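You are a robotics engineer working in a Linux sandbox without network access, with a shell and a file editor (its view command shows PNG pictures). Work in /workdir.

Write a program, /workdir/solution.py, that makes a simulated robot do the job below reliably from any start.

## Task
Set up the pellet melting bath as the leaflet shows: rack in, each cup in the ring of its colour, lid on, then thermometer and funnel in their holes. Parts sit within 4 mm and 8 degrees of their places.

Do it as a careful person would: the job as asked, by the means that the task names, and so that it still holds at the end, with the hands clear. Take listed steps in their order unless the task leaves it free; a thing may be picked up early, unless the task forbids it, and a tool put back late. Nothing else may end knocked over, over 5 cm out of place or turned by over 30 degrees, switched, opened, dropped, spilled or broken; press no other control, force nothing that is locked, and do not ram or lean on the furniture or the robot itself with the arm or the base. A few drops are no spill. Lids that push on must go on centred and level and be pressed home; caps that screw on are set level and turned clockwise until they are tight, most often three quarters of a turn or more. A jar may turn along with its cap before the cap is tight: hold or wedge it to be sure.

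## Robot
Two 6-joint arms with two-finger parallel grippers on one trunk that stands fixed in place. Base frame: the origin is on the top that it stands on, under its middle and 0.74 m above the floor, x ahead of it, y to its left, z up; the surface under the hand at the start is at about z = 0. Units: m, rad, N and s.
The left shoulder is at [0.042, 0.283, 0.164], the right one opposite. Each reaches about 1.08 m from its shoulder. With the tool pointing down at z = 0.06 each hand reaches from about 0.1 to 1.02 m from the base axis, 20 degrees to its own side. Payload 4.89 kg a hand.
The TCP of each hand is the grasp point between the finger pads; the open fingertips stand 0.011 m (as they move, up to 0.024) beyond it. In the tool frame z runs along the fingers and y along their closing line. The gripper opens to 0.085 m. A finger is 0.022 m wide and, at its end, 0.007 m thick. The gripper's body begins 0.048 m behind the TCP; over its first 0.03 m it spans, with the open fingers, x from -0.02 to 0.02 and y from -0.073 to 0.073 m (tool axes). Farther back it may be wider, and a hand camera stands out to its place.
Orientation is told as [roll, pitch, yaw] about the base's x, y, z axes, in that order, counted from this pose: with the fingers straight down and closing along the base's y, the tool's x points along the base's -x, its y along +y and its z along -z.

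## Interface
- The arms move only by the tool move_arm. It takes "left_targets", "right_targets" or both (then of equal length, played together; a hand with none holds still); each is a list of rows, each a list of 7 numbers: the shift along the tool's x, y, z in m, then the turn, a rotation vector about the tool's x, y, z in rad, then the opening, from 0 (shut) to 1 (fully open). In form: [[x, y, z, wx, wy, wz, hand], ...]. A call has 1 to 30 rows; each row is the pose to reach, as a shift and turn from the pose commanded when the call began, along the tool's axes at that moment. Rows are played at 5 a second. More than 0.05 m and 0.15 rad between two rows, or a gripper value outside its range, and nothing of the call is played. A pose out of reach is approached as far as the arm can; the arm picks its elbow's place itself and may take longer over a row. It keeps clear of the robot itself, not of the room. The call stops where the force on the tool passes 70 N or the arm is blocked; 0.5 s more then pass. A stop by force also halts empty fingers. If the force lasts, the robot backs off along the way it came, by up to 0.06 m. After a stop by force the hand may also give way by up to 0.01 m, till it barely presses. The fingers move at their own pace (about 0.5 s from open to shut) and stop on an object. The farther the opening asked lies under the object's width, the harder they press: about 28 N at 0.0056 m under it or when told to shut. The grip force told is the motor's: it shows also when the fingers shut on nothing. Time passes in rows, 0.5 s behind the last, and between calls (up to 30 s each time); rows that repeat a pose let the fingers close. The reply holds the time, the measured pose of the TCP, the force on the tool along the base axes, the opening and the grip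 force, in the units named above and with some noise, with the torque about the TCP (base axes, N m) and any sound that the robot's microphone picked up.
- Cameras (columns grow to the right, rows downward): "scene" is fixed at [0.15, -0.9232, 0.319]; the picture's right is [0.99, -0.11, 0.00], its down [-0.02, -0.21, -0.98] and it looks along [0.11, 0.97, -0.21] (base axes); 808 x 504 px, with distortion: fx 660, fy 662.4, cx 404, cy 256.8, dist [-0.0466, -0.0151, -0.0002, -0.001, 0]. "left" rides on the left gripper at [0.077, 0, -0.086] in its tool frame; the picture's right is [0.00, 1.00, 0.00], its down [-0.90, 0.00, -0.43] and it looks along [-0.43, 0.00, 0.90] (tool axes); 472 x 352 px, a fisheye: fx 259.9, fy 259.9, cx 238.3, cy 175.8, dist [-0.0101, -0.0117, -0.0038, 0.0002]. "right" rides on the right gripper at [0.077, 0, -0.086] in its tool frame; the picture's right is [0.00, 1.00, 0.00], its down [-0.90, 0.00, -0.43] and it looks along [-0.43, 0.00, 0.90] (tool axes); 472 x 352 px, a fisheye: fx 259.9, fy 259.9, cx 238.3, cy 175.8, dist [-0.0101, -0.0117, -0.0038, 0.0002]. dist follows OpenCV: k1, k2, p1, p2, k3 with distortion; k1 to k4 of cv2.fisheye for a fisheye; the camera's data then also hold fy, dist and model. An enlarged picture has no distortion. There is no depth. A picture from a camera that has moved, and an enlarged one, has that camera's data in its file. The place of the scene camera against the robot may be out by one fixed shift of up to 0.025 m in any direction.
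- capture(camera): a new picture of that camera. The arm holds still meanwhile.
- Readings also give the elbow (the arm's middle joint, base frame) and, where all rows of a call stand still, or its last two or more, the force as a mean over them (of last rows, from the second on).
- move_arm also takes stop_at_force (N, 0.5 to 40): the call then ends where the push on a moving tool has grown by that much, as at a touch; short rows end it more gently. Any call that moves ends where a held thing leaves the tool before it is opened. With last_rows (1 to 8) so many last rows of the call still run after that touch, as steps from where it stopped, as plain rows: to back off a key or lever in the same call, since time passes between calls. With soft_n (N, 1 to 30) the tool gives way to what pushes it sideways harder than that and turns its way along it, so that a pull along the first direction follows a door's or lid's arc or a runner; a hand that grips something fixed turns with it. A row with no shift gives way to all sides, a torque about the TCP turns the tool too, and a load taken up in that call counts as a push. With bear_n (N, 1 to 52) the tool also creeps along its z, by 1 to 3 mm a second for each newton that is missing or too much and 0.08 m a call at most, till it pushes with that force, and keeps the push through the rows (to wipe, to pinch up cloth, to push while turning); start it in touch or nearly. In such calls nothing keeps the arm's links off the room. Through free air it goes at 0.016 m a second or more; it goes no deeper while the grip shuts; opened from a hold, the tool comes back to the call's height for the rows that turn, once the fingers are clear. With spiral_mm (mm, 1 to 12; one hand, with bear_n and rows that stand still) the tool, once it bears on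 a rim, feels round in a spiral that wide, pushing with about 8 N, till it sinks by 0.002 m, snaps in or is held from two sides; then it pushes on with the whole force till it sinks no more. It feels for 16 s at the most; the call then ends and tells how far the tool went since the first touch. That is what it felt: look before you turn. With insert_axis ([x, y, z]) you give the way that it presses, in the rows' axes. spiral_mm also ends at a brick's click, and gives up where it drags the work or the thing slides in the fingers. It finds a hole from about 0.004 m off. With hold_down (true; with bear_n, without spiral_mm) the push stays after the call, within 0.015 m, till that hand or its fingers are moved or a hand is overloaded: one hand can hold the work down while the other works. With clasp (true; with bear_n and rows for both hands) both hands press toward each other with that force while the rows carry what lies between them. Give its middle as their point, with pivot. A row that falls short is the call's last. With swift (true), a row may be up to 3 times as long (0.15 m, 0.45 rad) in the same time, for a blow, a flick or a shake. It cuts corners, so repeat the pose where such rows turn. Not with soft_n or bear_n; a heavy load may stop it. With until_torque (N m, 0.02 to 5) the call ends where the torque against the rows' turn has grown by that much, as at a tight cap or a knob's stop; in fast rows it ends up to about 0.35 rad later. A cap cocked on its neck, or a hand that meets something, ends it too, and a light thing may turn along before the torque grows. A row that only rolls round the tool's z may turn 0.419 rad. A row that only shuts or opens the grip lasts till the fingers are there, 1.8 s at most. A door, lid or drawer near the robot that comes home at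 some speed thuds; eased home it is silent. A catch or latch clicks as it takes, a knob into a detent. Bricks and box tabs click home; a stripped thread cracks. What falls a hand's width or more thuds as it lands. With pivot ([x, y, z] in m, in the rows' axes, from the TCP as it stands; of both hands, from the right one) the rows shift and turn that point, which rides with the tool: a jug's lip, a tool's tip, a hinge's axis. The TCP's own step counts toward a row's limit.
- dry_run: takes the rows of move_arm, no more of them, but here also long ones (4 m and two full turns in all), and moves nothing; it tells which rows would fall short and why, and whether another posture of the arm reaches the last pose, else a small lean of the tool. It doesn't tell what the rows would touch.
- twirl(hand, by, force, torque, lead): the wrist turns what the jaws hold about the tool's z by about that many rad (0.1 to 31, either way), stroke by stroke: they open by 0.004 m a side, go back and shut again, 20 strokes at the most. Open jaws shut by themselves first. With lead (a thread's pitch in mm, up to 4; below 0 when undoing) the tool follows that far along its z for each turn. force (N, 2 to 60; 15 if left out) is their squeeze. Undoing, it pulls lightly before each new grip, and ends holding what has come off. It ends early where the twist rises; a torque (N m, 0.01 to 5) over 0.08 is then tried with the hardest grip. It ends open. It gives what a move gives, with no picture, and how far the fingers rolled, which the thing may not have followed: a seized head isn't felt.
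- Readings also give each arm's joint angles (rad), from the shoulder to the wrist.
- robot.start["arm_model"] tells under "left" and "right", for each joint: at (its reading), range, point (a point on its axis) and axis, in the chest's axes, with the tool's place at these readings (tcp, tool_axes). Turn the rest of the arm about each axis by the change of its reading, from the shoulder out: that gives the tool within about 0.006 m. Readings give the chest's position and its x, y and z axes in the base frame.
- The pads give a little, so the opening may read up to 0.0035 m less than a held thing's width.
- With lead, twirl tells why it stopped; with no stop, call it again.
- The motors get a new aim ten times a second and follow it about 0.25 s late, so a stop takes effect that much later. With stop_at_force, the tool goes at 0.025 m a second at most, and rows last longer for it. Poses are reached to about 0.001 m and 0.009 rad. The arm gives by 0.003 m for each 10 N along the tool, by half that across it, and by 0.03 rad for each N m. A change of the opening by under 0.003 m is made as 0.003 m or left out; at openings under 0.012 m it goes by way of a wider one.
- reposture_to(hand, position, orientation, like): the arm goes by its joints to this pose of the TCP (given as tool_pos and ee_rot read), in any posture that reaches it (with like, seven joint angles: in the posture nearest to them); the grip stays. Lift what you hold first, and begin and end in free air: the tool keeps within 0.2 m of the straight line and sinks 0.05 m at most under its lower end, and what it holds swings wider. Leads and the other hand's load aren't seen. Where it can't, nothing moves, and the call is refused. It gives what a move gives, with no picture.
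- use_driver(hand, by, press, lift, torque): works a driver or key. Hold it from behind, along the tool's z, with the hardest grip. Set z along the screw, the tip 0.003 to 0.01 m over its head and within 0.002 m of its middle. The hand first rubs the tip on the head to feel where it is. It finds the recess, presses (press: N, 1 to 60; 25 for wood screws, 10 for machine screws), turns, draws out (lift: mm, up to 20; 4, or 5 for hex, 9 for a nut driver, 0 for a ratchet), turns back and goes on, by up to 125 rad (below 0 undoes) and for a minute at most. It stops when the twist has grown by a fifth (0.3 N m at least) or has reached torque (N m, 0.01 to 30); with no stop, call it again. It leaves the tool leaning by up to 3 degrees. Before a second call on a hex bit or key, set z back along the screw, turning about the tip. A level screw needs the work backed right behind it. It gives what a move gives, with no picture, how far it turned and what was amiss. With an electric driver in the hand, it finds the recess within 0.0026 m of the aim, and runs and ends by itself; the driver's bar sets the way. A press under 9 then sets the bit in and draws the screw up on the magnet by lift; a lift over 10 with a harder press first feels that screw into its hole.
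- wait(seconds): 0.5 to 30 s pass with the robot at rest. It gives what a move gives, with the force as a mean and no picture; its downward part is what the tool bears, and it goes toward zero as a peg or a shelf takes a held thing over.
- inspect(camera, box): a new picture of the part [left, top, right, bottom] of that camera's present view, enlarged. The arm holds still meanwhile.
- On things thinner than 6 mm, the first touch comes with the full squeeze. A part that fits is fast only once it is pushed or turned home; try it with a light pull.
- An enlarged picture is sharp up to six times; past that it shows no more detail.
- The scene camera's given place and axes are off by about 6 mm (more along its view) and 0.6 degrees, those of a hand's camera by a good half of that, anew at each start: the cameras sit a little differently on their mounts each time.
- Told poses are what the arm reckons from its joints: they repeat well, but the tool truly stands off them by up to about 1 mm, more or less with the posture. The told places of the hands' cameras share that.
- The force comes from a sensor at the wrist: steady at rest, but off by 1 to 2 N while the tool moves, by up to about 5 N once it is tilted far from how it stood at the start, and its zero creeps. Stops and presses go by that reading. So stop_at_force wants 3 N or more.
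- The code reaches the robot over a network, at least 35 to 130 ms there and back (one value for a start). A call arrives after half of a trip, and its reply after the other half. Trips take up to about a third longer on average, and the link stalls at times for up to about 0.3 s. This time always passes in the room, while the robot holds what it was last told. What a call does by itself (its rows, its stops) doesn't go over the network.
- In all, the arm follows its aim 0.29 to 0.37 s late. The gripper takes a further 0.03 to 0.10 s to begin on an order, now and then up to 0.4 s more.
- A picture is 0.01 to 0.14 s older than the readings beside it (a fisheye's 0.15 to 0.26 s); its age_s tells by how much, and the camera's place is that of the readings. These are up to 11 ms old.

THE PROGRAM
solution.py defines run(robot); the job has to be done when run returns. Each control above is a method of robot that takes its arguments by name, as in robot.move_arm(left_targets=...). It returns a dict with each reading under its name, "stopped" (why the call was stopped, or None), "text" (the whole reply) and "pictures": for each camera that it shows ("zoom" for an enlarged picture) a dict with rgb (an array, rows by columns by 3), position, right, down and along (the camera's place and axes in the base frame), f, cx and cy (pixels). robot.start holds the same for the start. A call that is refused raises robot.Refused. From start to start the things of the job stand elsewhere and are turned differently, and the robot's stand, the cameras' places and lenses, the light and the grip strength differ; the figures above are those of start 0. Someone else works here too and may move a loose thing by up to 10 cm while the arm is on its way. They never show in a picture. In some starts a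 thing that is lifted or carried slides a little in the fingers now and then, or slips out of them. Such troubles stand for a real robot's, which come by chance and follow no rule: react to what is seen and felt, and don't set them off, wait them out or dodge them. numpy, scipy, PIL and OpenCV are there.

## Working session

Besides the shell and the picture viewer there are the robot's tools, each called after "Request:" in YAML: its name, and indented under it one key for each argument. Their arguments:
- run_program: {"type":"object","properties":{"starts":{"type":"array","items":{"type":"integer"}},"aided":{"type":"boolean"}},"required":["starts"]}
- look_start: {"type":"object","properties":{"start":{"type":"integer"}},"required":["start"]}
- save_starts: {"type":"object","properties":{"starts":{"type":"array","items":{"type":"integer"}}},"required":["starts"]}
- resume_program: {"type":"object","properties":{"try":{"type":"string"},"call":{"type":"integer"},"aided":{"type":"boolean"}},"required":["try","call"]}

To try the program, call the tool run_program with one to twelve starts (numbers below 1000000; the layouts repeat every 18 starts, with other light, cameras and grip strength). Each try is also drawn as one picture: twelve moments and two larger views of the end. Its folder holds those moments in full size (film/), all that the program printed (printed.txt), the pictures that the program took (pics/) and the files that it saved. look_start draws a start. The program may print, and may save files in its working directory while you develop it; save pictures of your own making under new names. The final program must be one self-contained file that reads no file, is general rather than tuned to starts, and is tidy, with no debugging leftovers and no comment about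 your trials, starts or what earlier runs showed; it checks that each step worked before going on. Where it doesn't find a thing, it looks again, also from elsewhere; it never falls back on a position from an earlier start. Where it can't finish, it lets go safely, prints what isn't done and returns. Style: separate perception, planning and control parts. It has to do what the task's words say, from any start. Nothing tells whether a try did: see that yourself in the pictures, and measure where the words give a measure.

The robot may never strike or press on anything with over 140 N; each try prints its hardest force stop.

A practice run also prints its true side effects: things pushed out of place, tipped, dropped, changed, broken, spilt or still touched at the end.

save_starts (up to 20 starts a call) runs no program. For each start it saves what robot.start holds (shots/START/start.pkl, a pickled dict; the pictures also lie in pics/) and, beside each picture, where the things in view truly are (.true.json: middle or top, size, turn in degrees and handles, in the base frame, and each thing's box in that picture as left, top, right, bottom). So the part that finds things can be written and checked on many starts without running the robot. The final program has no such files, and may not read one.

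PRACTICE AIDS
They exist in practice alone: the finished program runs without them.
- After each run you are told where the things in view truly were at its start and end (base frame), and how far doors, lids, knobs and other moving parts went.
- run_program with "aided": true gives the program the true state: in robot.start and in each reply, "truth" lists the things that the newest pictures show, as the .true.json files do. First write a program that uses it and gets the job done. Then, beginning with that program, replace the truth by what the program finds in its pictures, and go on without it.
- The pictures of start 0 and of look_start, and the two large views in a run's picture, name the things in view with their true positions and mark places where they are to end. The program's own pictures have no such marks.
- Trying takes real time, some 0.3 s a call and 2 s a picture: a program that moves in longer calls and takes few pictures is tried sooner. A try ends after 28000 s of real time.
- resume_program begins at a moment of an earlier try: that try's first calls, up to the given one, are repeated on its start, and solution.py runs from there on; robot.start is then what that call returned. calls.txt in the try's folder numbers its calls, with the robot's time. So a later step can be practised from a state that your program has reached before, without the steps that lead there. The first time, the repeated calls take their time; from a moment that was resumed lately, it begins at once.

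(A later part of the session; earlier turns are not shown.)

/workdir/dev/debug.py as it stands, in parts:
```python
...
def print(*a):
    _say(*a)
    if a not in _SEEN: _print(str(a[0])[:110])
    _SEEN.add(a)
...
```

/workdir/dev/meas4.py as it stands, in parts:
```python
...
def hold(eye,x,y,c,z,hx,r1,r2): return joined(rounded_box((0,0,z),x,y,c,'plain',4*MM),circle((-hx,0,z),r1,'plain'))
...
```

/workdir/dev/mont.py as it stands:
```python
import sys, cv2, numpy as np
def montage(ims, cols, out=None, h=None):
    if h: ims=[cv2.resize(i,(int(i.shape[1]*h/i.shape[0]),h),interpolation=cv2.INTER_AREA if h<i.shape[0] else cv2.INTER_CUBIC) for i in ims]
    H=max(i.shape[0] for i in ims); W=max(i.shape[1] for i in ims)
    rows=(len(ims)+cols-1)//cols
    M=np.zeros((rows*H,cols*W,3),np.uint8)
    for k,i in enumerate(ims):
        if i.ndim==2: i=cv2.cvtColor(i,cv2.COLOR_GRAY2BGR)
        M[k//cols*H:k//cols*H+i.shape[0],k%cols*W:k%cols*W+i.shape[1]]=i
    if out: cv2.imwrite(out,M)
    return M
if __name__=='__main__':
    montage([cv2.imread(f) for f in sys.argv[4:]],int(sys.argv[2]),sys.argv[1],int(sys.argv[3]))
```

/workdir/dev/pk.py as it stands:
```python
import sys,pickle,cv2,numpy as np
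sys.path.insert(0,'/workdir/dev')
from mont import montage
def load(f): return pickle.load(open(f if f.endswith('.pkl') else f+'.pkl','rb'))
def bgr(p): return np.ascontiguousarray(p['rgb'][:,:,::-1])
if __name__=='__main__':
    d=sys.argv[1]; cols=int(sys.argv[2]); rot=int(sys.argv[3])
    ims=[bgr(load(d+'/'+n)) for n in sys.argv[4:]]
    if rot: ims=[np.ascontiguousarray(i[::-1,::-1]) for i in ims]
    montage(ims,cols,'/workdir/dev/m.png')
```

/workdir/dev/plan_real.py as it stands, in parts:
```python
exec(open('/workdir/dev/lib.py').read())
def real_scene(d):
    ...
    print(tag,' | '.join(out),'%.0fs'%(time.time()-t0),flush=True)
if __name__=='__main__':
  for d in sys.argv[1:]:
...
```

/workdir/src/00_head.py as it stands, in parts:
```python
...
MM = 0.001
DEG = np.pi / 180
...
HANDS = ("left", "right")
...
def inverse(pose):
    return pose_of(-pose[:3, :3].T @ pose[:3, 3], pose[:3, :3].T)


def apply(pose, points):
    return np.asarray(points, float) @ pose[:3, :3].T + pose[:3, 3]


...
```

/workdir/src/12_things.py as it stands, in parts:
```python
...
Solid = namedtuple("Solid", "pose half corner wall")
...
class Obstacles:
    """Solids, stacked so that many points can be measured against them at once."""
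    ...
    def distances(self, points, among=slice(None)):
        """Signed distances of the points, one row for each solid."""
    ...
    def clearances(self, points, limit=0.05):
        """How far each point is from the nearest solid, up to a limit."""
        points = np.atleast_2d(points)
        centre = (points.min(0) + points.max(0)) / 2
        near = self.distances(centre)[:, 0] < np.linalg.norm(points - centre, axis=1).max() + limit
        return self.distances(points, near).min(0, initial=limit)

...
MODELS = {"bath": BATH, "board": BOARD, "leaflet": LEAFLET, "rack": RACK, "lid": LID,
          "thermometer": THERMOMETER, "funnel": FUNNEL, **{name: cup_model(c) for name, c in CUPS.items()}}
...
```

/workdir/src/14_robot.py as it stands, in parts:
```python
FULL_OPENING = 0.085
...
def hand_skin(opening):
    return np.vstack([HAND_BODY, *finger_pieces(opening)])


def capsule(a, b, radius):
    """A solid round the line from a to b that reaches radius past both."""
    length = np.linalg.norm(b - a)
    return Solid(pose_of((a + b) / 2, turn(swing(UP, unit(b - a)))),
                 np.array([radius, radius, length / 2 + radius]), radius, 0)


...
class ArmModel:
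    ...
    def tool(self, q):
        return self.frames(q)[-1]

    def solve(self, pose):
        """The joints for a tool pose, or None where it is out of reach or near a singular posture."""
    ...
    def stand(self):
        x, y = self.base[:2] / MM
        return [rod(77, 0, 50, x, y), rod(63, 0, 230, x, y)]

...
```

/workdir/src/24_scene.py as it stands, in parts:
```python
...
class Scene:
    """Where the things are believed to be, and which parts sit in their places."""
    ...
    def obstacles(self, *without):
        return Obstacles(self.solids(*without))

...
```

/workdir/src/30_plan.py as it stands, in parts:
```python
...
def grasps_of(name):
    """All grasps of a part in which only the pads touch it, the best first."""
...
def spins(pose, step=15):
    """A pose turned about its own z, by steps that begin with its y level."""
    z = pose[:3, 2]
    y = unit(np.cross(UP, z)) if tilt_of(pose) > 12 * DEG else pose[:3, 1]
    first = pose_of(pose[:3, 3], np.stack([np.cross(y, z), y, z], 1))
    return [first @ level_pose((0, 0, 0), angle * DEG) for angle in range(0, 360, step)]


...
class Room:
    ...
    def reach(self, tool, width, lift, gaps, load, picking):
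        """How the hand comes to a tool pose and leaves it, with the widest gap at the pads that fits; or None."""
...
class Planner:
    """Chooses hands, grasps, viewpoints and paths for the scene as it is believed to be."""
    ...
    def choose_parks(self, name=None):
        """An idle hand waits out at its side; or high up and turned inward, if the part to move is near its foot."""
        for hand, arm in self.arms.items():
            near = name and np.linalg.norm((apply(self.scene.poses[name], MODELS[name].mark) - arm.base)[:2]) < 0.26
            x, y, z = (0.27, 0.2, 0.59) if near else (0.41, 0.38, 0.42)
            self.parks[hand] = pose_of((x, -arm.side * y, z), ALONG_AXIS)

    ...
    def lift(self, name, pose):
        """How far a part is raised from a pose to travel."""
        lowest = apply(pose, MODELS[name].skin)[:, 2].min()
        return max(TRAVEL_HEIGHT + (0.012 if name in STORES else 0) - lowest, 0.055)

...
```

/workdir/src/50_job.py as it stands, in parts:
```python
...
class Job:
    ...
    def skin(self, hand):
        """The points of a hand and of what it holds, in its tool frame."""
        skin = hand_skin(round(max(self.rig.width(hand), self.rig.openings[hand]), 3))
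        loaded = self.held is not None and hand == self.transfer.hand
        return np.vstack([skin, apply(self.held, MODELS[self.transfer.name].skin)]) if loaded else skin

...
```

Request:
run_program:
  starts: [14,1,2,8,9,16,5,15,3,6,10,11]
  aided: true

```text
start 14: the program ran to its end; ended at 448 s after 282 calls; force stops 0; side effects: none; picture: runs/017_start14/film.png
truly, at the start (base frame, m): cup rack middle [0.384, 0.17, 0.043], turned -46.0 degrees; white pellet cup middle [0.205, -0.29, 0.039], turned -113.0 degrees; brown pellet cup middle [0.457, 0.003, 0.03], turned -149.0 degrees; yellow pellet cup middle [0.232, -0.391, 0.039], turned -178.0 degrees; black pellet cup middle [0.232, -0.027, 0.039], turned 7.0 degrees; bath lid middle [0.346, -0.3, 0.042], turned -90.0 degrees; dial thermometer middle [0.212, 0.29, 0.016], turned 109.0 degrees; filling funnel middle [0.238, 0.15, 0.068], turned -90.0 degrees; bath leaflet middle [0.616, -0.053, 0.133], turned -91.0 degrees; melting bath middle [0.346, -0.055, 0.033], turned -90.0 degrees; bath board middle [0.31, -0.055, 0.04], turned -90.0 degrees
truly, at the end (base frame, m): bath lid middle [0.346, -0.055, 0.083], turned -90.0 degrees; dial thermometer middle [0.346, 0.021, 0.076], turned 59.0 degrees; filling funnel middle [0.345, -0.131, 0.082], turned -105.0 degrees; red-jointed horn segment middle [0.413, -0.481, 0.026], turned -109.0 degrees; red-jointed horn segment middle [0.324, -0.519, 0.027], turned -62.0 degrees; red-jointed horn segment middle [0.415, -0.57, 0.027], turned -81.0 degrees
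The bath is set up.

start 1: the program ran to its end; ended at 1551 s after 1067 calls; force stops 0; side effects: none; picture: runs/017_start1/film.png
truly, at the start (base frame, m): cup rack middle [0.395, 0.24, 0.043], turned -105.0 degrees; white pellet cup middle [0.226, -0.196, 0.039], turned 68.0 degrees; brown pellet cup middle [0.217, 0.066, 0.039], turned 21.0 degrees; yellow pellet cup middle [0.453, -0.018, 0.03], turned 28.0 degrees; black pellet cup middle [0.229, -0.276, 0.039], turned 11.0 degrees; bath lid middle [0.371, -0.216, 0.042], turned -178.0 degrees; dial thermometer middle [0.207, 0.317, 0.015], turned -180.0 degrees; filling funnel middle [0.238, 0.2, 0.068], turned -90.0 degrees; bath leaflet middle [0.601, 0.053, 0.133], turned -90.0 degrees; melting bath middle [0.346, -0.005, 0.033], turned -90.0 degrees; bath board middle [0.31, -0.005, 0.04], turned -90.0 degrees
truly, at the end (base frame, m): cup rack middle [0.346, -0.006, 0.05], turned -90.0 degrees; bath lid middle [0.346, -0.005, 0.083], turned -90.0 degrees; dial thermometer middle [0.207, 0.317, 0.015], turned -180.0 degrees; filling funnel middle [0.335, 0.414, 0.016], turned -37.0 degrees; red-jointed horn segment middle [0.413, -0.431, 0.026], turned -109.0 degrees; red-jointed horn segment middle [0.324, -0.469, 0.027], turned -62.0 degrees; red-jointed horn segment middle [0.415, -0.52, 0.027], turned -81.0 degrees; red-jointed horn tip middle [0.333, -0.567, 0.036], turned -125.0 degrees; red-jointed horn segment middle [0.245, -0.496, 0.026], turned -104.0 degrees
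Setback: there is no safe way to move the thermometer
Not in place: thermometer, funnel

start 2: the program ran to its end; ended at 441 s after 276 calls; force stops 0; side effects: none; picture: runs/017_start2/film.png
truly, at the start (base frame, m): cup rack middle [0.393, 0.163, 0.039], turned 94.0 degrees; white pellet cup middle [0.242, -0.428, 0.039], turned 86.0 degrees; brown pellet cup middle [0.203, -0.176, 0.039], turned 43.0 degrees; yellow pellet cup middle [0.211, -0.254, 0.039], turned 103.0 degrees; black pellet cup middle [0.452, -0.165, 0.03], turned 97.0 degrees; bath lid middle [0.346, -0.35, 0.042], turned -90.0 degrees; dial thermometer middle [0.202, 0.224, 0.015], turned 170.0 degrees; filling funnel middle [0.238, 0.1, 0.068], turned -90.0 degrees; bath leaflet middle [0.599, -0.113, 0.133], turned -92.0 degrees; melting bath middle [0.346, -0.105, 0.033], turned -90.0 degrees; bath board middle [0.31, -0.105, 0.04], turned -90.0 degrees; red-jointed horn segment middle [0.413, -0.531, 0.026], turned -109.0 degrees
truly, at the end (base frame, m): cup rack middle [0.347, -0.105, 0.05], turned -90.0 degrees; white pellet cup middle [0.32, -0.069, 0.046], turned 86.0 degrees; brown pellet cup middle [0.321, -0.141, 0.046], turned 43.0 degrees; yellow pellet cup middle [0.374, -0.068, 0.046], turned 133.0 degrees; black pellet cup middle [0.374, -0.141, 0.046], turned 97.0 degrees; bath lid middle [0.347, -0.105, 0.083], turned -90.0 degrees; dial thermometer middle [0.347, -0.029, 0.076], turned 85.0 degrees; filling funnel middle [0.347, -0.182, 0.082], turned -136.0 degrees; red-jointed horn segment middle [0.413, -0.531, 0.026], turned -109.0 degrees; red-jointed horn segment middle [0.324, -0.569, 0.027], turned -62.0 degrees
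The bath is set up.

start 8: the program ran to its end; ended at 527 s after 312 calls; force stops 0; side effects: none; picture: runs/017_start8/film.png
truly, at the start (base frame, m): cup rack middle [0.339, 0.114, 0.039], turned 0.0 degrees; white pellet cup middle [0.155, -0.337, 0.039], turned 6.0 degrees; brown pellet cup middle [0.162, 0.053, 0.039], turned -124.0 degrees; yellow pellet cup middle [0.19, -0.147, 0.039], turned 26.0 degrees; black pellet cup middle [0.18, -0.078, 0.039], turned 108.0 degrees; bath lid middle [0.296, -0.3, 0.042], turned -90.0 degrees; dial thermometer middle [0.201, 0.287, 0.017], turned 32.0 degrees; filling funnel middle [0.188, 0.15, 0.068], turned -90.0 degrees; bath leaflet middle [0.56, -0.024, 0.133], turned -91.0 degrees; melting bath middle [0.296, -0.055, 0.033], turned -90.0 degrees; bath board middle [0.26, -0.055, 0.04], turned -90.0 degrees
truly, at the end (base frame, m): bath lid middle [0.297, -0.055, 0.083], turned -90.0 degrees; dial thermometer middle [0.297, 0.02, 0.076], turned 58.0 degrees; filling funnel middle [0.297, -0.131, 0.082], turned -104.0 degrees; red-jointed horn segment middle [0.363, -0.48, 0.026], turned -109.0 degrees; red-jointed horn segment middle [0.275, -0.519, 0.027], turned -62.0 degrees; red-jointed horn segment middle [0.365, -0.57, 0.027], turned -81.0 degrees
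The bath is set up.

start 9: the program ran to its end; ended at 512 s after 303 calls; force stops 0; side effects: none; picture: runs/017_start9/film.png
truly, at the start (base frame, m): cup rack middle [0.376, 0.181, 0.043], turned 89.0 degrees; white pellet cup middle [0.231, -0.44, 0.039], turned -26.0 degrees; brown pellet cup middle [0.203, 0.022, 0.039], turned 50.0 degrees; yellow pellet cup middle [0.207, -0.088, 0.039], turned -178.0 degrees; black pellet cup middle [0.205, -0.193, 0.039], turned -79.0 degrees; bath lid middle [0.346, -0.35, 0.042], turned -90.0 degrees; filling funnel middle [0.238, 0.1, 0.068], turned -90.0 degrees; bath leaflet middle [0.603, -0.012, 0.133], turned -89.0 degrees; melting bath middle [0.346, -0.105, 0.033], turned -90.0 degrees
truly, at the end (base frame, m): bath lid middle [0.346, -0.106, 0.083], turned -90.0 degrees; dial thermometer middle [0.347, -0.031, 0.076], turned 11.0 degrees; filling funnel middle [0.346, -0.182, 0.082], turned -135.0 degrees; red-jointed horn segment middle [0.413, -0.531, 0.026], turned -109.0 degrees; red-jointed horn segment middle [0.324, -0.569, 0.027], turned -62.0 degrees
The bath is set up.

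start 16: the program ran to its end; ended at 590 s after 371 calls; force stops 0; side effects: none; picture: runs/017_start16/film.png
truly, at the start (base frame, m): cup rack middle [0.398, 0.202, 0.039], turned 158.0 degrees; white pellet cup middle [0.205, -0.383, 0.039], turned -4.0 degrees; brown pellet cup middle [0.455, -0.217, 0.03], turned 89.0 degrees; yellow pellet cup middle [0.235, -0.15, 0.039], turned 0.0 degrees; black pellet cup middle [0.206, -0.074, 0.039], turned 91.0 degrees; bath lid middle [0.346, -0.35, 0.042], turned -90.0 degrees; dial thermometer middle [0.211, 0.198, 0.02], turned -179.0 degrees; filling funnel middle [0.238, 0.1, 0.068], turned -90.0 degrees; bath leaflet middle [0.604, -0.123, 0.133], turned -90.0 degrees; melting bath middle [0.346, -0.105, 0.033], turned -90.0 degrees; bath board middle [0.31, -0.105, 0.04], turned -90.0 degrees
truly, at the end (base frame, m): cup rack middle [0.347, -0.105, 0.05], turned -90.0 degrees; white pellet cup middle [0.32, -0.069, 0.046], turned 101.0 degrees; brown pellet cup middle [0.32, -0.14, 0.046], turned 103.0 degrees; yellow pellet cup middle [0.374, -0.068, 0.046], turned 0.0 degrees; black pellet cup middle [0.373, -0.141, 0.046], turned 62.0 degrees; bath lid middle [0.347, -0.104, 0.083], turned -90.0 degrees; dial thermometer middle [0.348, -0.027, 0.076], turned 122.0 degrees; filling funnel middle [0.347, -0.181, 0.082], turned -135.0 degrees; red-jointed horn segment middle [0.413, -0.531, 0.026], turned -109.0 degrees; red-jointed horn segment middle [0.324, -0.569, 0.027], turned -62.0 degrees
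Setback: the left arm didn't get through: stopped in row 7 (left hand): the held thing left the tool; the comm
Setback: the left arm didn't get through: stopped in row 10 (left hand): the held thing left the tool; the com
The bath is set up.

start 5: the program ran to its end; ended at 519 s after 306 calls; force stops 0; side effects: none; picture: runs/017_start5/film.png
truly, at the start (base frame, m): cup rack middle [0.378, 0.182, 0.039], turned 49.0 degrees; white pellet cup middle [0.217, -0.4, 0.039], turned -85.0 degrees; brown pellet cup middle [0.234, -0.092, 0.039], turned -15.0 degrees; yellow pellet cup middle [0.223, -0.253, 0.039], turned 48.0 degrees; black pellet cup middle [0.235, -0.19, 0.039], turned -90.0 degrees; bath lid middle [0.346, -0.35, 0.042], turned -90.0 degrees; dial thermometer middle [0.208, 0.229, 0.015], turned -166.0 degrees; filling funnel middle [0.238, 0.1, 0.068], turned -90.0 degrees; bath leaflet middle [0.616, -0.154, 0.133], turned -91.0 degrees; melting bath middle [0.346, -0.105, 0.033], turned -90.0 degrees; bath board middle [0.31, -0.105, 0.04], turned -90.0 degrees; red-jointed horn segment middle [0.413, -0.531, 0.026], turned -109.0 degrees
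truly, at the end (base frame, m): bath lid middle [0.346, -0.105, 0.083], turned -90.0 degrees; dial thermometer middle [0.346, -0.03, 0.076], turned 35.0 degrees; filling funnel middle [0.345, -0.181, 0.082], turned -136.0 degrees; red-jointed horn segment middle [0.413, -0.531, 0.026], turned -109.0 degrees; red-jointed horn segment middle [0.324, -0.569, 0.027], turned -62.0 degrees
The bath is set up.

start 15: the program ran to its end; ended at 736 s after 471 calls; force stops 0; side effects: none; picture: runs/017_start15/film.png
truly, at the start (base frame, m): cup rack middle [0.356, 0.244, 0.039], turned -106.0 degrees; white pellet cup middle [0.238, -0.418, 0.039], turned 140.0 degrees; brown pellet cup middle [0.207, -0.097, 0.039], turned 89.0 degrees; yellow pellet cup middle [0.208, -0.345, 0.039], turned 41.0 degrees; black pellet cup middle [0.219, -0.277, 0.039], turned -77.0 degrees; bath lid middle [0.346, -0.35, 0.042], turned -90.0 degrees; dial thermometer middle [0.22, 0.249, 0.015], turned 84.0 degrees; filling funnel middle [0.238, 0.1, 0.068], turned -90.0 degrees; bath leaflet middle [0.571, -0.152, 0.133], turned -85.0 degrees; melting bath middle [0.346, -0.105, 0.033], turned -90.0 degrees; bath board middle [0.31, -0.105, 0.04], turned -90.0 degrees; red-jointed horn segment middle [0.413, -0.531, 0.026], turned -109.0 degrees
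truly, at the end (base frame, m): bath lid middle [0.346, -0.104, 0.083], turned -90.0 degrees; dial thermometer middle [0.347, -0.028, 0.076], turned 102.0 degrees; filling funnel middle [0.346, -0.18, 0.082], turned -135.0 degrees; red-jointed horn segment middle [0.413, -0.531, 0.026], turned -109.0 degrees; bath leaflet middle [0.571, -0.152, 0.133], turned -85.0 degrees; red-jointed horn segment middle [0.324, -0.569, 0.027], turned -62.0 degrees
Setback: the left arm didn't get through: stopped in row 8 (left hand): the held thing left the tool; the comm
Setback: the thermometer isn't where it should be
Setback: the left arm didn't get through: stopped in row 9 (left hand): the held thing left the tool; the comm
Setback: the left arm didn't get through: stopped in row 7 (left hand): the held thing left the tool; the comm
The bath is set up.

start 3: the program ran to its end; ended at 484 s after 298 calls; force stops 0; side effects: none; picture: runs/017_start3/film.png
truly, at the start (base frame, m): cup rack middle [0.35, 0.13, 0.043], turned -90.0 degrees; white pellet cup middle [0.233, -0.438, 0.039], turned 108.0 degrees; brown pellet cup middle [0.206, -0.022, 0.039], turned 81.0 degrees; yellow pellet cup middle [0.211, -0.097, 0.039], turned -117.0 degrees; black pellet cup middle [0.23, -0.305, 0.039], turned 53.0 degrees; bath lid middle [0.346, -0.35, 0.042], turned -90.0 degrees; dial thermometer middle [0.285, 0.247, 0.016], turned -66.0 degrees; filling funnel middle [0.238, 0.1, 0.068], turned -90.0 degrees; bath leaflet middle [0.534, -0.091, 0.133], turned -91.0 degrees; red-jointed horn segment middle [0.413, -0.53, 0.026], turned -109.0 degrees
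truly, at the end (base frame, m): bath lid middle [0.346, -0.104, 0.083], turned -90.0 degrees; dial thermometer middle [0.345, -0.028, 0.076], turned -48.0 degrees; filling funnel middle [0.346, -0.179, 0.082], turned -135.0 degrees; red-jointed horn segment middle [0.413, -0.53, 0.026], turned -109.0 degrees; red-jointed horn segment middle [0.325, -0.569, 0.027], turned -62.0 degrees
The bath is set up.

start 6: the program ran to its end; ended at 476 s after 282 calls; force stops 0; side effects: none; picture: runs/017_start6/film.png
truly, at the start (base frame, m): cup rack middle [0.35, 0.18, 0.043], turned -90.0 degrees; white pellet cup middle [0.204, -0.376, 0.039], turned 116.0 degrees; brown pellet cup middle [0.202, -0.002, 0.039], turned -102.0 degrees; yellow pellet cup middle [0.235, -0.215, 0.039], turned -90.0 degrees; black pellet cup middle [0.224, -0.109, 0.039], turned 103.0 degrees; bath lid middle [0.346, -0.3, 0.042], turned -90.0 degrees; dial thermometer middle [0.286, 0.311, 0.015], turned -59.0 degrees; filling funnel middle [0.238, 0.15, 0.068], turned -90.0 degrees; bath leaflet middle [0.545, -0.135, 0.133], turned -92.0 degrees; melting bath middle [0.346, -0.055, 0.033], turned -90.0 degrees; bath board middle [0.31, -0.055, 0.04], turned -90.0 degrees
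truly, at the end (base frame, m): bath lid middle [0.346, -0.055, 0.083], turned -90.0 degrees; dial thermometer middle [0.346, 0.021, 0.076], turned -131.0 degrees; filling funnel middle [0.347, -0.13, 0.082], turned -105.0 degrees; red-jointed horn segment middle [0.413, -0.481, 0.026], turned -109.0 degrees; red-jointed horn segment middle [0.324, -0.519, 0.027], turned -62.0 degrees; bath leaflet middle [0.545, -0.135, 0.133], turned -92.0 degrees; red-jointed horn segment middle [0.415, -0.57, 0.027], turned -81.0 degrees
The bath is set up.

start 10: the program ran to its end; ended at 424 s after 273 calls; force stops 0; side effects: none; picture: runs/017_start10/film.png
truly, at the start (base frame, m): cup rack middle [0.358, 0.206, 0.039], turned -107.0 degrees; white pellet cup middle [0.235, -0.34, 0.039], turned -90.0 degrees; brown pellet cup middle [0.237, -0.038, 0.039], turned 136.0 degrees; yellow pellet cup middle [0.235, -0.265, 0.039], turned -90.0 degrees; black pellet cup middle [0.235, -0.16, 0.039], turned -74.0 degrees; bath lid middle [0.346, -0.35, 0.042], turned -90.0 degrees; dial thermometer middle [0.205, 0.171, 0.047], turned 155.0 degrees; filling funnel middle [0.238, 0.1, 0.068], turned -90.0 degrees; bath leaflet middle [0.582, -0.099, 0.133], turned -93.0 degrees; melting bath middle [0.346, -0.105, 0.033], turned -90.0 degrees; bath board middle [0.31, -0.105, 0.04], turned -90.0 degrees; red-jointed horn segment middle [0.413, -0.531, 0.026], turned -109.0 degrees
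truly, at the end (base frame, m): bath lid middle [0.346, -0.105, 0.083], turned -90.0 degrees; dial thermometer middle [0.346, -0.029, 0.076], turned 80.0 degrees; filling funnel middle [0.346, -0.18, 0.082], turned -135.0 degrees; red-jointed horn segment middle [0.413, -0.531, 0.026], turned -109.0 degrees; red-jointed horn segment middle [0.324, -0.569, 0.027], turned -62.0 degrees
The bath is set up.

start 11: the program ran to its end; ended at 507 s after 331 calls; force stops 0; side effects: none; picture: runs/017_start11/film.png
truly, at the start (base frame, m): cup rack middle [0.35, 0.23, 0.043], turned -90.0 degrees; white pellet cup middle [0.237, 0.018, 0.039], turned 27.0 degrees; brown pellet cup middle [0.246, 0.139, 0.039], turned -107.0 degrees; yellow pellet cup middle [0.201, -0.081, 0.039], turned 91.0 degrees; black pellet cup middle [0.206, -0.313, 0.039], turned -40.0 degrees; bath lid middle [0.346, -0.25, 0.042], turned -90.0 degrees; dial thermometer middle [0.437, 0.241, 0.03], turned 151.0 degrees; filling funnel middle [0.238, 0.2, 0.068], turned -90.0 degrees; bath leaflet middle [0.556, -0.075, 0.133], turned -83.0 degrees; melting bath middle [0.346, -0.005, 0.033], turned -90.0 degrees; red-jointed horn segment middle [0.413, -0.431, 0.026], turned -109.0 degrees; bath board middle [0.31, -0.005, 0.04], turned -90.0 degrees; red-jointed horn segment middle [0.324, -0.469, 0.027], turned -62.0 degrees; red-jointed horn segment middle [0.415, -0.52, 0.027], turned -81.0 degrees
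truly, at the end (base frame, m): bath lid middle [0.346, -0.005, 0.083], turned -90.0 degrees; dial thermometer middle [0.347, 0.07, 0.076], turned -43.0 degrees; filling funnel middle [0.346, -0.081, 0.082], turned -120.0 degrees; red-jointed horn segment middle [0.413, -0.431, 0.026], turned -109.0 degrees; red-jointed horn segment middle [0.324, -0.469, 0.027], turned -62.0 degrees; red-jointed horn segment middle [0.415, -0.52, 0.027], turned -81.0 degrees; red-jointed horn tip middle [0.333, -0.567, 0.036], turned -125.0 degrees; red-jointed horn segment middle [0.245, -0.496, 0.026], turned -104.0 degrees
The bath is set up.
```

```bash
cd /workdir && grep -vE "judge|track| held|dry" runs/017_start1/log.txt | cut -c1-170 | sed -n 24,75p; echo ....; grep -E "PLAN|REHEA|Setback" runs/016_start1/log.txt | cut -c1-170 | sed -n 7,40p; cat dev/plan_why.py
```

```text
[114|28|275]  lower: 0.6 mm left [1.4, -0.1, 1.2] True
[119|30|283] PLAN black cup right final w=38 lean=0 open=60 cost=0.16 (0.01,0.02)
[142|31|326]  lower: 0.5 mm left [-0.3, -0.1, 1.0] True
[147|33|333] PLAN white cup right final w=38 lean=0 open=60 cost=0.20 (0.01,0.09)
[168|34|368]  lower: 0.8 mm left [0.0, -0.2, 1.0] True
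[173|35|375] PLAN brown cup left final w=38 lean=0 open=60 cost=0.22 (0.07,0.10)
[196|36|414]  lower: 0.5 mm left [0.8, 0.0, 1.7] True
[201|39|424] PLAN lid right final w=22 lean=0 open=44 cost=0.23 (0.09,0.02)
[223|40|465]  lower: 0.5 mm left [0.0, -0.1, 0.4] True
[228|43|474] PLAN thermometer right stage [261.5 381.5   2.3] w=38 lean=90 open=60 cost=6.54 (1.66,1.43)
[231|43|479]  REHEARSAL FAILED at pick [204.9 358.   37.3] [ -0.    0.8 -10. ]
[231|46|483] PLAN thermometer right stage [300.  365.6   2.3] w=38 lean=-90 open=60 cost=7.05 (1.89,1.66)
[232|46|485]  REHEARSAL FAILED at pick [204.9 358.   37.3] [ -0.    0.8 -10. ]
[232|49|489] PLAN thermometer NONE
[232|58|508] PLAN funnel left stage [302.  382.    5.9] w=50 lean=15 open=72 cost=2.74 (0.18,0.72)
[254|60|553]  lower: -0.6 mm left [-0.2, -0.5, -2.5] True
[259|62|561] PLAN thermometer NONE
[259|62|561] Setback: there is no safe way to move the thermometer
[288|67|596]  search thermometer [0.75] err=[-1.  -1.9  3.1] tilt 86.5/85
[294|69|607]  study thermometer True err=[-2.  -0.4  0.7] tilt 85.4/85
[294|69|607]  found thermometer [205.3 268.2  11.8] err=[-2.  -0.4  0.7] tilt 85.4/85
[294|72|611] PLAN thermometer NONE
[294|72|611] Setback: there is no safe way to move the thermometer
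[315|76|638]  search thermometer [0.64] err=[-1.9 -1.  -0.9] tilt 85.2/85
[321|78|648]  study thermometer True err=[-1.5 -0.4  0.6] tilt 84.9/85
[321|78|648]  found thermometer [206.  268.3  11.3] err=[-1.5 -0.4  0.6] tilt 84.9/85
[321|80|651] PLAN thermometer NONE
[321|80|651] Setback: there is no safe way to move the thermometer
[350|85|684]  search thermometer [0.74] err=[-0.8 -1.9  3.3] tilt 86.5/85
[356|87|694]  study thermometer True err=[-1.5 -0.5  0.4] tilt 84.9/85
[356|87|694]  found thermometer [205.9 268.2  11.1] err=[-1.5 -0.5  0.4] tilt 84.9/85
[356|89|697] PLAN thermometer NONE
[356|89|697] Setback: there is no safe way to move the thermometer
[377|93|722]  search thermometer [0.74] err=[-1.1 -1.4  0.1] tilt 86.2/85
[383|95|732]  study thermometer True err=[-1.8 -0.5  0.9] tilt 85.3/85
[383|95|732]  found thermometer [205.5 268.2  11.9] err=[-1.8 -0.5  0.9] tilt 85.3/85
[383|98|735] PLAN thermometer NONE
[383|98|735] Setback: there is no safe way to move the thermometer
[412|102|769]  search thermometer [0.77] err=[-1.4 -1.7  2.3] tilt 86.4/85
[418|104|779]  study thermometer True err=[-1.8 -0.3  0.3] tilt 84.8/85
[418|104|779]  found thermometer [205.6 268.4  10.9] err=[-1.8 -0.3  0.3] tilt 84.8/85
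[418|107|782] PLAN thermometer NONE
[418|107|782] Setback: there is no safe way to move the thermometer
[439|111|807]  search thermometer [0.69] err=[-2.9 -2.2  2.8] tilt 89.8/85
[445|112|817]  study thermometer True err=[-1.8 -0.6  1.2] tilt 85.4/85
[445|112|817]  found thermometer [205.4 268.1  12.3] err=[-1.8 -0.6  1.2] tilt 85.4/85
[445|115|820] PLAN thermometer NONE
[445|115|820] Setback: there is no safe way to move the thermometer
[474|120|853]  search thermometer [0.77] err=[-1.4 -1.8  2.7] tilt 86.4/85
[480|121|864]  study thermometer True err=[-1.7 -0.4  0.7] tilt 85.3/85
[480|121|864]  found thermometer [205.5 268.3  11.7] err=[-1.7 -0.4  0.7] tilt 85.3/85
[480|124|866] PLAN thermometer NONE
....
[183|32|377] PLAN brown cup left final w=38 lean=0 open=60 cost=0.22 (0.07,0.10)
[211|35|425] PLAN lid right final w=22 lean=0 open=44 cost=0.23 (0.09,0.02)
[238|41|477] PLAN thermometer right stage [261.5 381.5   2.3] w=38 lean=90 open=60 cost=6.32 (1.45,1.43)
[241|41|482]  REHEARSAL FAILED at pick [205.  359.1  36.8] [  0.   -0.4 -10. ]
[241|45|491] PLAN thermometer right stage [300.  365.6   2.3] w=38 lean=-90 open=60 cost=6.83 (1.68,1.66)
[242|45|493]  REHEARSAL FAILED at pick [205.  359.1  36.8] [  0.   -0.4 -10. ]
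[242|50|506] PLAN thermometer left stage [300.  365.6   2.3] w=11 lean=-90 open=18 cost=6.86 (1.87,0.26)
[253|56|541] PLAN thermometer right stage [325.6 420.    2.3] w=38 lean=75 open=60 cost=12.04 (7.17,1.48)
[256|56|547]  REHEARSAL FAILED at pick [206.  363.3  37.8] [ 0.1 -1.7 -9.8]
[256|60|554] PLAN thermometer right stage [261.5 458.5   2.3] w=38 lean=-75 open=60 cost=12.47 (7.39,1.21)
[257|60|557]  REHEARSAL FAILED at pick [206.  363.3  37.8] [ 0.1 -1.7 -9.8]
[257|64|569] PLAN thermometer right stage [341.5 381.5   2.3] w=38 lean=90 open=60 cost=16.27 (11.41,1.37)
[258|65|572]  REHEARSAL FAILED at pick [206.2 358.6  38. ] [ -0.    0.9 -10. ]
[258|69|577] PLAN thermometer right stage [300.  365.6   2.3] w=38 lean=-90 open=60 cost=16.80 (11.63,1.66)
[259|69|580]  REHEARSAL FAILED at pick [206.2 358.6  38. ] [ -0.    0.9 -10. ]
[259|73|590] PLAN thermometer right stage [145.6 440.    2.3] w=38 lean=75 open=60 cost=23.41 (18.81,1.41)
[260|73|594]  REHEARSAL FAILED at pick [206.  362.6  33.8] [ 0.1 -1.7 -9.8]
[260|77|600] PLAN thermometer right stage [261.5 458.5   2.3] w=38 lean=-75 open=60 cost=23.82 (19.04,1.21)
[261|77|603]  REHEARSAL FAILED at pick [206.  362.6  33.8] [ 0.1 -1.7 -9.8]
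[261|82|613] PLAN thermometer right stage [341.5 381.5   2.3] w=38 lean=90 open=60 cost=28.16 (23.31,1.37)
[262|82|616]  REHEARSAL FAILED at pick [206.2 358.6  38. ] [ -0.    0.9 -10. ]
[262|86|623] PLAN thermometer right stage [300.  365.6   2.3] w=38 lean=-90 open=60 cost=28.69 (23.53,1.66)
[263|86|626]  REHEARSAL FAILED at pick [206.2 358.6  38. ] [ -0.    0.9 -10. ]
[263|90|631] PLAN thermometer right stage [325.6 420.    2.3] w=38 lean=75 open=60 cost=35.26 (30.39,1.48)
[264|90|634]  REHEARSAL FAILED at pick [206.  363.3  37.8] [ 0.1 -1.7 -9.8]
[264|94|644] PLAN thermometer right stage [261.5 458.5   2.3] w=38 lean=-75 open=60 cost=35.69 (30.61,1.21)
[265|94|647]  REHEARSAL FAILED at pick [206.  363.3  37.8] [ 0.1 -1.7 -9.8]
[265|99|656] PLAN thermometer right stage [341.5 381.5   2.3] w=38 lean=90 open=60 cost=40.09 (35.24,1.37)
[266|99|659]  REHEARSAL FAILED at pick [206.2 358.6  38. ] [ -0.    0.9 -10. ]
[266|104|673] PLAN thermometer right stage [300.  365.6   2.3] w=38 lean=-90 open=60 cost=40.62 (35.46,1.66)
[267|104|677]  REHEARSAL FAILED at pick [206.2 358.6  38. ] [ -0.    0.9 -10. ]
[267|111|687] PLAN funnel left stage [302.  382.    5.9] w=50 lean=15 open=72 cost=2.74 (0.17,0.72)
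[292|118|746] PLAN thermometer right stage [285.6 280.   11.3] w=38 lean=75 open=60 cost=45.49 (41.96,0.77)
[295|118|754]  REHEARSAL FAILED at pick [206.  362.6  33.8] [ 0.1 -1.7 -9.8]
__name__='x'
exec(open('/workdir/dev/plan_real.py').read())
exec(open('/workdir/dev/plan_test.py').read().split('\n',1)[1])
def parts(room,tool,skin):
    joints=room.arm.solve(tool)
    if joints is None: return None
    points, links = apply(tool, skin), room.arm.links(joints)
    hand = room.obstacles.clearances(points) - 0.05 * np.maximum(0.02 - skin[:, 2], 0)
    cores = np.array([link[0] + share * (link[1] - link[0]) for link in links for share in np.arange(9) / 8])
    radii = np.repeat([link[2] for link in links], 9)
    arm = room.obstacles.clearances(cores, 0.15) - radii - 12 * MM
    body = Obstacles(room.arm.stand() + [capsule(*link) for link in links[:4]])
    own = min(body.clearances(np.vstack([points[::7], apply(tool, hand_skin(FULL_OPENING)[::7])])).min(),
              (body.distances(cores[36:], slice(5)) - radii[36:]).min() - 6 * MM)
    return np.array([hand.min(),(own-12*MM)/2,arm.min()])/MM, int(room.obstacles.distances(points[hand.argmin()]).argmin()), arm.argmin()//9, (skin[hand.argmin()]/MM).round(), tool[:3,2].round(2)
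for i in sys.argv[2:]:
    sc=real_scene(i) if '_' in i else scene_of(int(i),np.random.default_rng(int(i)))
    n=sys.argv[1]
    for k in PARTS[:PARTS.index(n)]: sc.poses[k]=sc.goal(k); sc.judge(k)
    P=Planner(arms,sc); p=sc.poses[n]
    print(i,'foot',p[:3,3]/MM,'axis',p[:3,2])
    for g in grasps_of(n):
        for h in HANDS:
            room=P.room(h,n); res=[]
            for s in spins(p):
                t=s@g.hold
                if t[2,2]<-.3 and abs(t[2,1])<.6:
                    r=parts(room,t,hand_skin(g.width+.007)); rr=room.reach(t,g.width,P.lift(n,p),(.011,.006,.0035),apply(inverse(g.hold),MODELS[n].skin))
                    if r: res.append((r[0].min(),r,rr and round(rr.cost,1)))
            if res and max(res,key=lambda r:r[0])[0]>-3: b=max(res,key=lambda r:r[0]); print('  ',h,'w%d h%d b%d'%(round(g.width/MM),g.hold[2,3]/MM,round(g.lean/DEG)),b[1][0].round(0),*b[1][1:],b[2])
```

```bash
cd /workdir && export OMP_NUM_THREADS=1 OPENBLAS_NUM_THREADS=1 && cat dev/plan_real.py | head -30; cat > dev/plan_why.py <<'EOF'
"""plan_why.py NAME RUN STATE"""
exec(open('/workdir/dev/lib.py').read())
def state(run,n):
    st=pickle.load(open(f'/workdir/runs/{run}/state{n}.p','rb')); sc=Scene(); sc.poses=dict(st['poses']); sc.seated=set(st['seated']); sc.clutter=[Solid(*x) for x in st.get('clutter',[])]; return sc
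def parts(room,tool,skin):
    joints=room.arm.solve(tool)
    if joints is None: return None
    points, links = apply(tool, skin), room.arm.links(joints)
    hand = room.obstacles.clearances(points) - 0.05 * np.maximum(0.02 - skin[:, 2], 0)
    cores = np.array([link[0] + share * (link[1] - link[0]) for link in links for share in np.arange(9) / 8])
    radii = np.repeat([link[2] for link in links], 9)
    arm = room.obstacles.clearances(cores, 0.15) - radii - 12 * MM
    body = Obstacles(room.arm.stand() + [capsule(*link) for link in links[:4]])
    outer = np.vstack([points[::7], apply(tool, hand_skin(FULL_OPENING)[::7])])
    own = [body.clearances(outer,.1).min(), room.robot.clearances(outer,.1).min(),(body.distances(cores[36:], slice(5)) - radii[36:]).min() - 6 * MM]
    return np.array([hand.min(),arm.min(),*[(o-12*MM)/2 for o in own]])/MM, tool[:3,2].round(2), tool[:3,0].round(2)
if __name__=='__main__':
    n=sys.argv[1]; sc=state(*sys.argv[2:4])
    P=Planner(ARMS,sc); P.choose_parks(n); p=sc.poses[n]
    print('foot',p[:3,3]/MM,'axis',p[:3,2],P.parks['left'][:3,3])
    for g in grasps_of(n):
        for h in HANDS:
            room=P.room(h,n); res=[]
            for s in spins(p):
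                t=s@g.hold
                if t[2,2]<-.3 and abs(t[2,1])<.6:
                    r=parts(room,t,hand_skin(g.width+.007)); rr=room.reach(t,g.width,P.lift(n,p),(.011,.006,.0035),apply(inverse(g.hold),MODELS[n].skin),True)
                    if r: res.append((r[0].min(),r,rr and round(rr.cost,1)))
            if res and max(res,key=lambda r:r[0])[0]>-1: b=max(res,key=lambda r:r[0]); print('  ',h,'w%d h%d b%d'%(round(g.width/MM),g.hold[2,3]/MM,round(g.lean/DEG)),b[1][0].round(0),*b[1][1:],b[2],sum(r[2] is not None for r in res))
EOF
python dev/plan_why.py thermometer 017_start1 228; grep -E "dry" runs/017_start1/log.txt | head -5
```

```text
exec(open('/workdir/dev/lib.py').read())
def real_scene(d):
    fs=sorted(glob.glob(f'/workdir/runs/{d}/state*.p'),key=lambda f:int(f.split('state')[-1][:-2]))
    sc=Scene()
    for f in fs:
        st=pickle.load(open(f,'rb'))
        for n,p in st['poses'].items():
            if n not in sc.poses and st['calibrated']: sc.poses[n]=p
    return sc
def play(sc,tag):
    P=Planner(ARMS,sc); out=[]; t0=time.time()
    for k in range(14):
        w=[n for n in PARTS if n not in sc.seated]
        if not w: break
        b=sc.blockers(w[0]); n,g=(b[0],None) if b else (w[0],sc.goal(w[0]))
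        t=P.next_transfer(n,g)
        if t is None: out.append('FAIL '+n); break
        r1,r2=P.ways(t,P.parks[t.hand])
        out.append(f"{n[:5]}:{t.hand[0]}{'' if t.final else '(stage %d,%d)'%tuple(t.target[:2,3]/MM)}{'' if t.grasp.width==GRIPS[n][0].width*MM else ' w%d'%(t.grasp.width/MM)} b{t.grasp.lean/DEG:.0f} c{t.cost:.1f}{'' if r1 else ' NOROUTE1'}{'' if r2 else ' NOROUTE2'}")
        sc.poses[n]=t.target; sc.judge(n)
    print(tag,' | '.join(out),'%.0fs'%(time.time()-t0),flush=True)
if __name__=='__main__':
  for d in sys.argv[1:]:
    sc=real_scene(d); p=sc.poses.get('thermometer'); print(d,list(sc.poses),p is not None and (p[:3,3]/MM,p[:3,2]))
    play(sc,d)
foot [205.33 268.27  11.89] axis [-0.01  1.    0.08] [0.27 0.2  0.59]
   right w38 h95 b-75 [  3.  19.  44.   2. 120.] [ 0.   -0.18 -0.98] [-0.01  0.98 -0.18] None 0
   right w38 h95 b75 [  3.  19.  43.   2. 120.] [ 0.   -0.18 -0.98] [ 0.01 -0.98  0.18] None 0
   right w38 h91 b-90 [  1.  45.  44.   6. 126.] [-0.    0.08 -1.  ] [-0.01  1.    0.08] None 0
   right w38 h91 b90 [  1.  45.  44.   8. 126.] [-0.    0.08 -1.  ] [ 0.01 -1.   -0.08] None 0
   right w38 h87 b-105 [  1.  21.  41.   1. 131.] [ 0.25  0.34 -0.91] [-0.07  0.94  0.33] None 0
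   right w38 h87 b105 [  1.  21.  38.   5. 131.] [ 0.25  0.34 -0.91] [ 0.07 -0.94 -0.33] None 0
   right w38 h96 b-75 [  7.  19.  44.   3. 120.] [ 0.   -0.18 -0.98] [-0.01  0.98 -0.18] None 0
   right w38 h96 b75 [  7.  19.  43.   2. 120.] [ 0.   -0.18 -0.98] [ 0.01 -0.98  0.18] None 0
   right w38 h91 b-90 [  5.  45.  44.   7. 126.] [-0.    0.08 -1.  ] [-0.01  1.    0.08] 1.9 1
   right w38 h91 b90 [  5.  45.  44.   8. 126.] [-0.    0.08 -1.  ] [ 0.01 -1.   -0.08] 1.7 1
   right w16 h73 b-90 [  0.  12.  37.   3. 128.] [ 0.26  0.08 -0.96] [-0.01  1.    0.08] None 0
   right w16 h73 b90 [  0.  12.  33.   4. 128.] [ 0.26  0.08 -0.96] [ 0.01 -1.   -0.08] None 0
   right w38 h86 b-105 [  3.  22.  41.   1. 131.] [ 0.25  0.34 -0.91] [-0.07  0.94  0.33] None 0
   right w38 h86 b105 [  3.  22.  38.   5. 131.] [ 0.25  0.34 -0.91] [ 0.07 -0.94 -0.33] None 0
   right w16 h73 b-90 [  0.  12.  37.   3. 128.] [ 0.26  0.08 -0.96] [-0.01  1.    0.08] None 0
   right w16 h73 b90 [  0.  12.  33.   4. 128.] [ 0.26  0.08 -0.96] [ 0.01 -1.   -0.08] None 0
[231|43|479]    dry right [11] of 13
[232|46|485]    dry right [11] of 13
```

```bash
cd /workdir && export OMP_NUM_THREADS=1 OPENBLAS_NUM_THREADS=1 && cat > /tmp/a.py <<'EOF'
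__name__='x'
exec(open('/workdir/dev/plan_why.py').read())
n='thermometer'; sc=state('017_start1',228)
P=Planner(ARMS,sc); P.choose_parks(n); p=sc.poses[n]
for g in grasps_of(n):
    if g.width==0.011:
        for h in HANDS:
            room=P.room(h,n)
            for s in spins(p):
                t=s@g.hold
                if t[2,2]<-.3: print(h,t[:3,3]/MM,parts(room,t,hand_skin(g.width+.007)))
print(sc.poses['board'][:3,3])
EOF
python /tmp/a.py; cat dev/x_dry.py; grep -n "short" dev/dry*.py | head
```

```text
left [174.99 357.89  36.58] None
left [180.48 357.33  43.71] None
left [187.63 356.92  49.17] None
left [195.95 356.68  52.61] None
left [204.88 356.63  53.78] None
left [213.81 356.77  52.61] (array([-2.7 , 68.82, -0.24, 44.  , 12.01]), array([-0.26,  0.08, -0.96]), array([-0.97, -0.03,  0.26]))
left [222.12 357.1   49.17] (array([-4.83, 74.72, 19.97, 44.  , 37.57]), array([-0.5 ,  0.07, -0.86]), array([-0.87, -0.05,  0.5 ]))
left [229.27 357.58  43.71] (array([-4.64, 76.  , 33.32, 44.  , 61.41]), array([-0.71,  0.05, -0.7 ]), array([-0.71, -0.06,  0.7 ]))
left [234.75 358.2   36.58] (array([-1.36, 59.3 , 35.02, 44.  , 79.96]), array([-0.87,  0.04, -0.5 ]), array([-0.5 , -0.07,  0.86]))
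right [174.99 357.89  36.58] (array([-40.82, -83.57,   4.36, -22.78, 128.52]), array([ 0.87,  0.05, -0.5 ]), array([-0.5 ,  0.07, -0.86]))
right [180.48 357.33  43.71] (array([ -39.34, -103.68,   17.29,  -15.64,  128.32]), array([ 0.71,  0.06, -0.7 ]), array([-0.71,  0.05, -0.7 ]))
right [187.63 356.92  49.17] (array([-27.  , -42.5 ,  29.48, -15.04, 127.8 ]), array([ 0.5 ,  0.07, -0.86]), array([-0.87,  0.04, -0.5 ]))
right [195.95 356.68  52.61] (array([-35.32,   0.58,  42.73, -16.42, 127.16]), array([ 0.26,  0.08, -0.96]), array([-0.97,  0.02, -0.26]))
right [204.88 356.63  53.78] (array([ -4.86,  47.49,  44.  ,   0.17, 125.33]), array([-0.  ,  0.08, -1.  ]), array([-1.  , -0.01, -0.  ]))
right [213.81 356.77  52.61] (array([ -2.7 ,  68.55,  44.  ,  19.69, 123.04]), array([-0.26,  0.08, -0.96]), array([-0.97, -0.03,  0.26]))
right [222.12 357.1   49.17] (array([ -4.83,  76.  ,  44.  ,  30.79, 120.76]), array([-0.5 ,  0.07, -0.86]), array([-0.87, -0.05,  0.5 ]))
right [229.27 357.58  43.71] (array([ -4.64,  76.  ,  44.  ,  33.32, 119.44]), array([-0.71,  0.05, -0.7 ]), array([-0.71, -0.06,  0.7 ]))
right [234.75 358.2   36.58] (array([ -1.36,  34.32,  44.  ,  35.02, 121.56]), array([-0.87,  0.04, -0.5 ]), array([-0.5 , -0.07,  0.86]))
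left [174.99 357.89  36.58] None
left [180.48 357.33  43.71] None
left [187.63 356.92  49.17] None
left [195.95 356.68  52.61] None
left [204.88 356.63  53.78] None
left [213.81 356.77  52.61] (array([-2.7 , 68.82,  6.22, 44.  , 12.01]), array([-0.26,  0.08, -0.96]), array([ 0.97,  0.03, -0.26]))
left [222.12 357.1   49.17] None
left [229.27 357.58  43.71] None
left [234.75 358.2   36.58] None
right [174.99 357.89  36.58] (array([-40.82, -83.57,   8.23, -22.9 , 128.52]), array([ 0.87,  0.05, -0.5 ]), array([ 0.5 , -0.07,  0.86]))
right [180.48 357.33  43.71] (array([ -39.34, -103.68,   16.79,  -16.55,  128.32]), array([ 0.71,  0.06, -0.7 ]), array([ 0.71, -0.05,  0.7 ]))
right [187.63 356.92  49.17] (array([-27.  , -42.5 ,  32.53, -13.66, 127.8 ]), array([ 0.5 ,  0.07, -0.86]), array([ 0.87, -0.04,  0.5 ]))
right [195.95 356.68  52.61] (array([ -4.61,   0.58,  42.87,  -4.65, 127.16]), array([ 0.26,  0.08, -0.96]), array([ 0.97, -0.02,  0.26]))
right [204.88 356.63  53.78] (array([ -2.52,  47.49,  44.  ,  14.81, 125.33]), array([-0.  ,  0.08, -1.  ]), array([1.  , 0.01, 0.  ]))
right [213.81 356.77  52.61] (array([ -2.7 ,  68.55,  44.  ,  27.35, 123.04]), array([-0.26,  0.08, -0.96]), array([ 0.97,  0.03, -0.26]))
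right [222.12 357.1   49.17] (array([ -4.83,  76.  ,  44.  ,  31.49, 120.76]), array([-0.5 ,  0.07, -0.86]), array([ 0.87,  0.05, -0.5 ]))
right [229.27 357.58  43.71] (array([ -4.64,  76.  ,  44.  ,  33.75, 119.44]), array([-0.71,  0.05, -0.7 ]), array([ 0.71,  0.06, -0.7 ]))
right [234.75 358.2   36.58] (array([ -9.23,  34.32,  44.  ,  34.97, 121.56]), array([-0.87,  0.04, -0.5 ]), array([ 0.5 ,  0.07, -0.86]))
[ 0.35 -0.    0.01]
def run(robot):
    import re
    j=Job(robot); rig=j.rig
    for h in HANDS:
        t=rig.tool(h); j.go_straight(h,shifted(t,max(0,.42-t[2,3])*UP),step=.04)
    for h in HANDS: j.park(h)
    rng=np.random.default_rng(int(abs(robot.start['left_tool_pos'][0])*1e5)); out=[]
    while len(out)<900:
        hand=HANDS[rng.integers(2)]; arm=rig.arms[hand]
        kind=rng.random()
        if kind<.65: pos=arm.base*(1,1,0)+heading(rng.uniform(-1.2,1.2)+arm.side*.5)*rng.uniform(.08,.26)+UP*rng.uniform(0.01,.25)
        elif kind<.8: pos=np.array([rng.uniform(.03,.25),rng.uniform(-.2,.2),rng.uniform(.01,.25)])
        else: pos=np.array([rng.uniform(.1,.45),arm.side*rng.uniform(.15,.45),rng.uniform(.01,.35)])
        ax=turn(heading(rng.uniform(0,6.3))*rng.uniform(0,1.0))@tool_axes(0,0,rng.uniform(-np.pi,np.pi))
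        tgt=pose_of(pos,ax); safe=pose_of((max(pos[0]+.1,.36),pos[1]*.7 if kind<.8 else 0,pos[2]+rng.uniform(0,.12)),ax)
        qs=arm.solve(safe)
        if qs is None: continue
        q0=rig.joints(hand); path=[arm.tool(q) for q in np.linspace(q0,qs,7)[1:]]+[tgt]
        op=rng.choice([.2,.6,1.]); back=inverse(rig.tool(hand))
        rows=[np.r_[(back@p)[:3,3],turn_vector((back@p)[:3,:3]),op].tolist() for p in path]
        try: r=robot.dry_run(**{hand+'_targets':rows})['text']
        except robot.Refused as e: r='REFUSED '+str(e)
        out.append((hand,safe,tgt,op,r))
    _pickle.dump((out,{h:rig.joints(h) for h in HANDS},robot.start['arm_model']),open('dry.p','wb'))
dev/dry1.py:8:        m=re.search(r'row (\d+): ([^;]*); short by ([\d.]+) m and ([\d.]+)',r)
dev/dry2.py:10:        m=re.search(r'row (\d+): ([^;]*); short by ([\d.]+) m and ([\d.]+)',r)
dev/dry3.py:7:        m=re.search(r'row (\d+): ([^;]*); short by ([\d.]+) m and ([\d.]+)',r)
```

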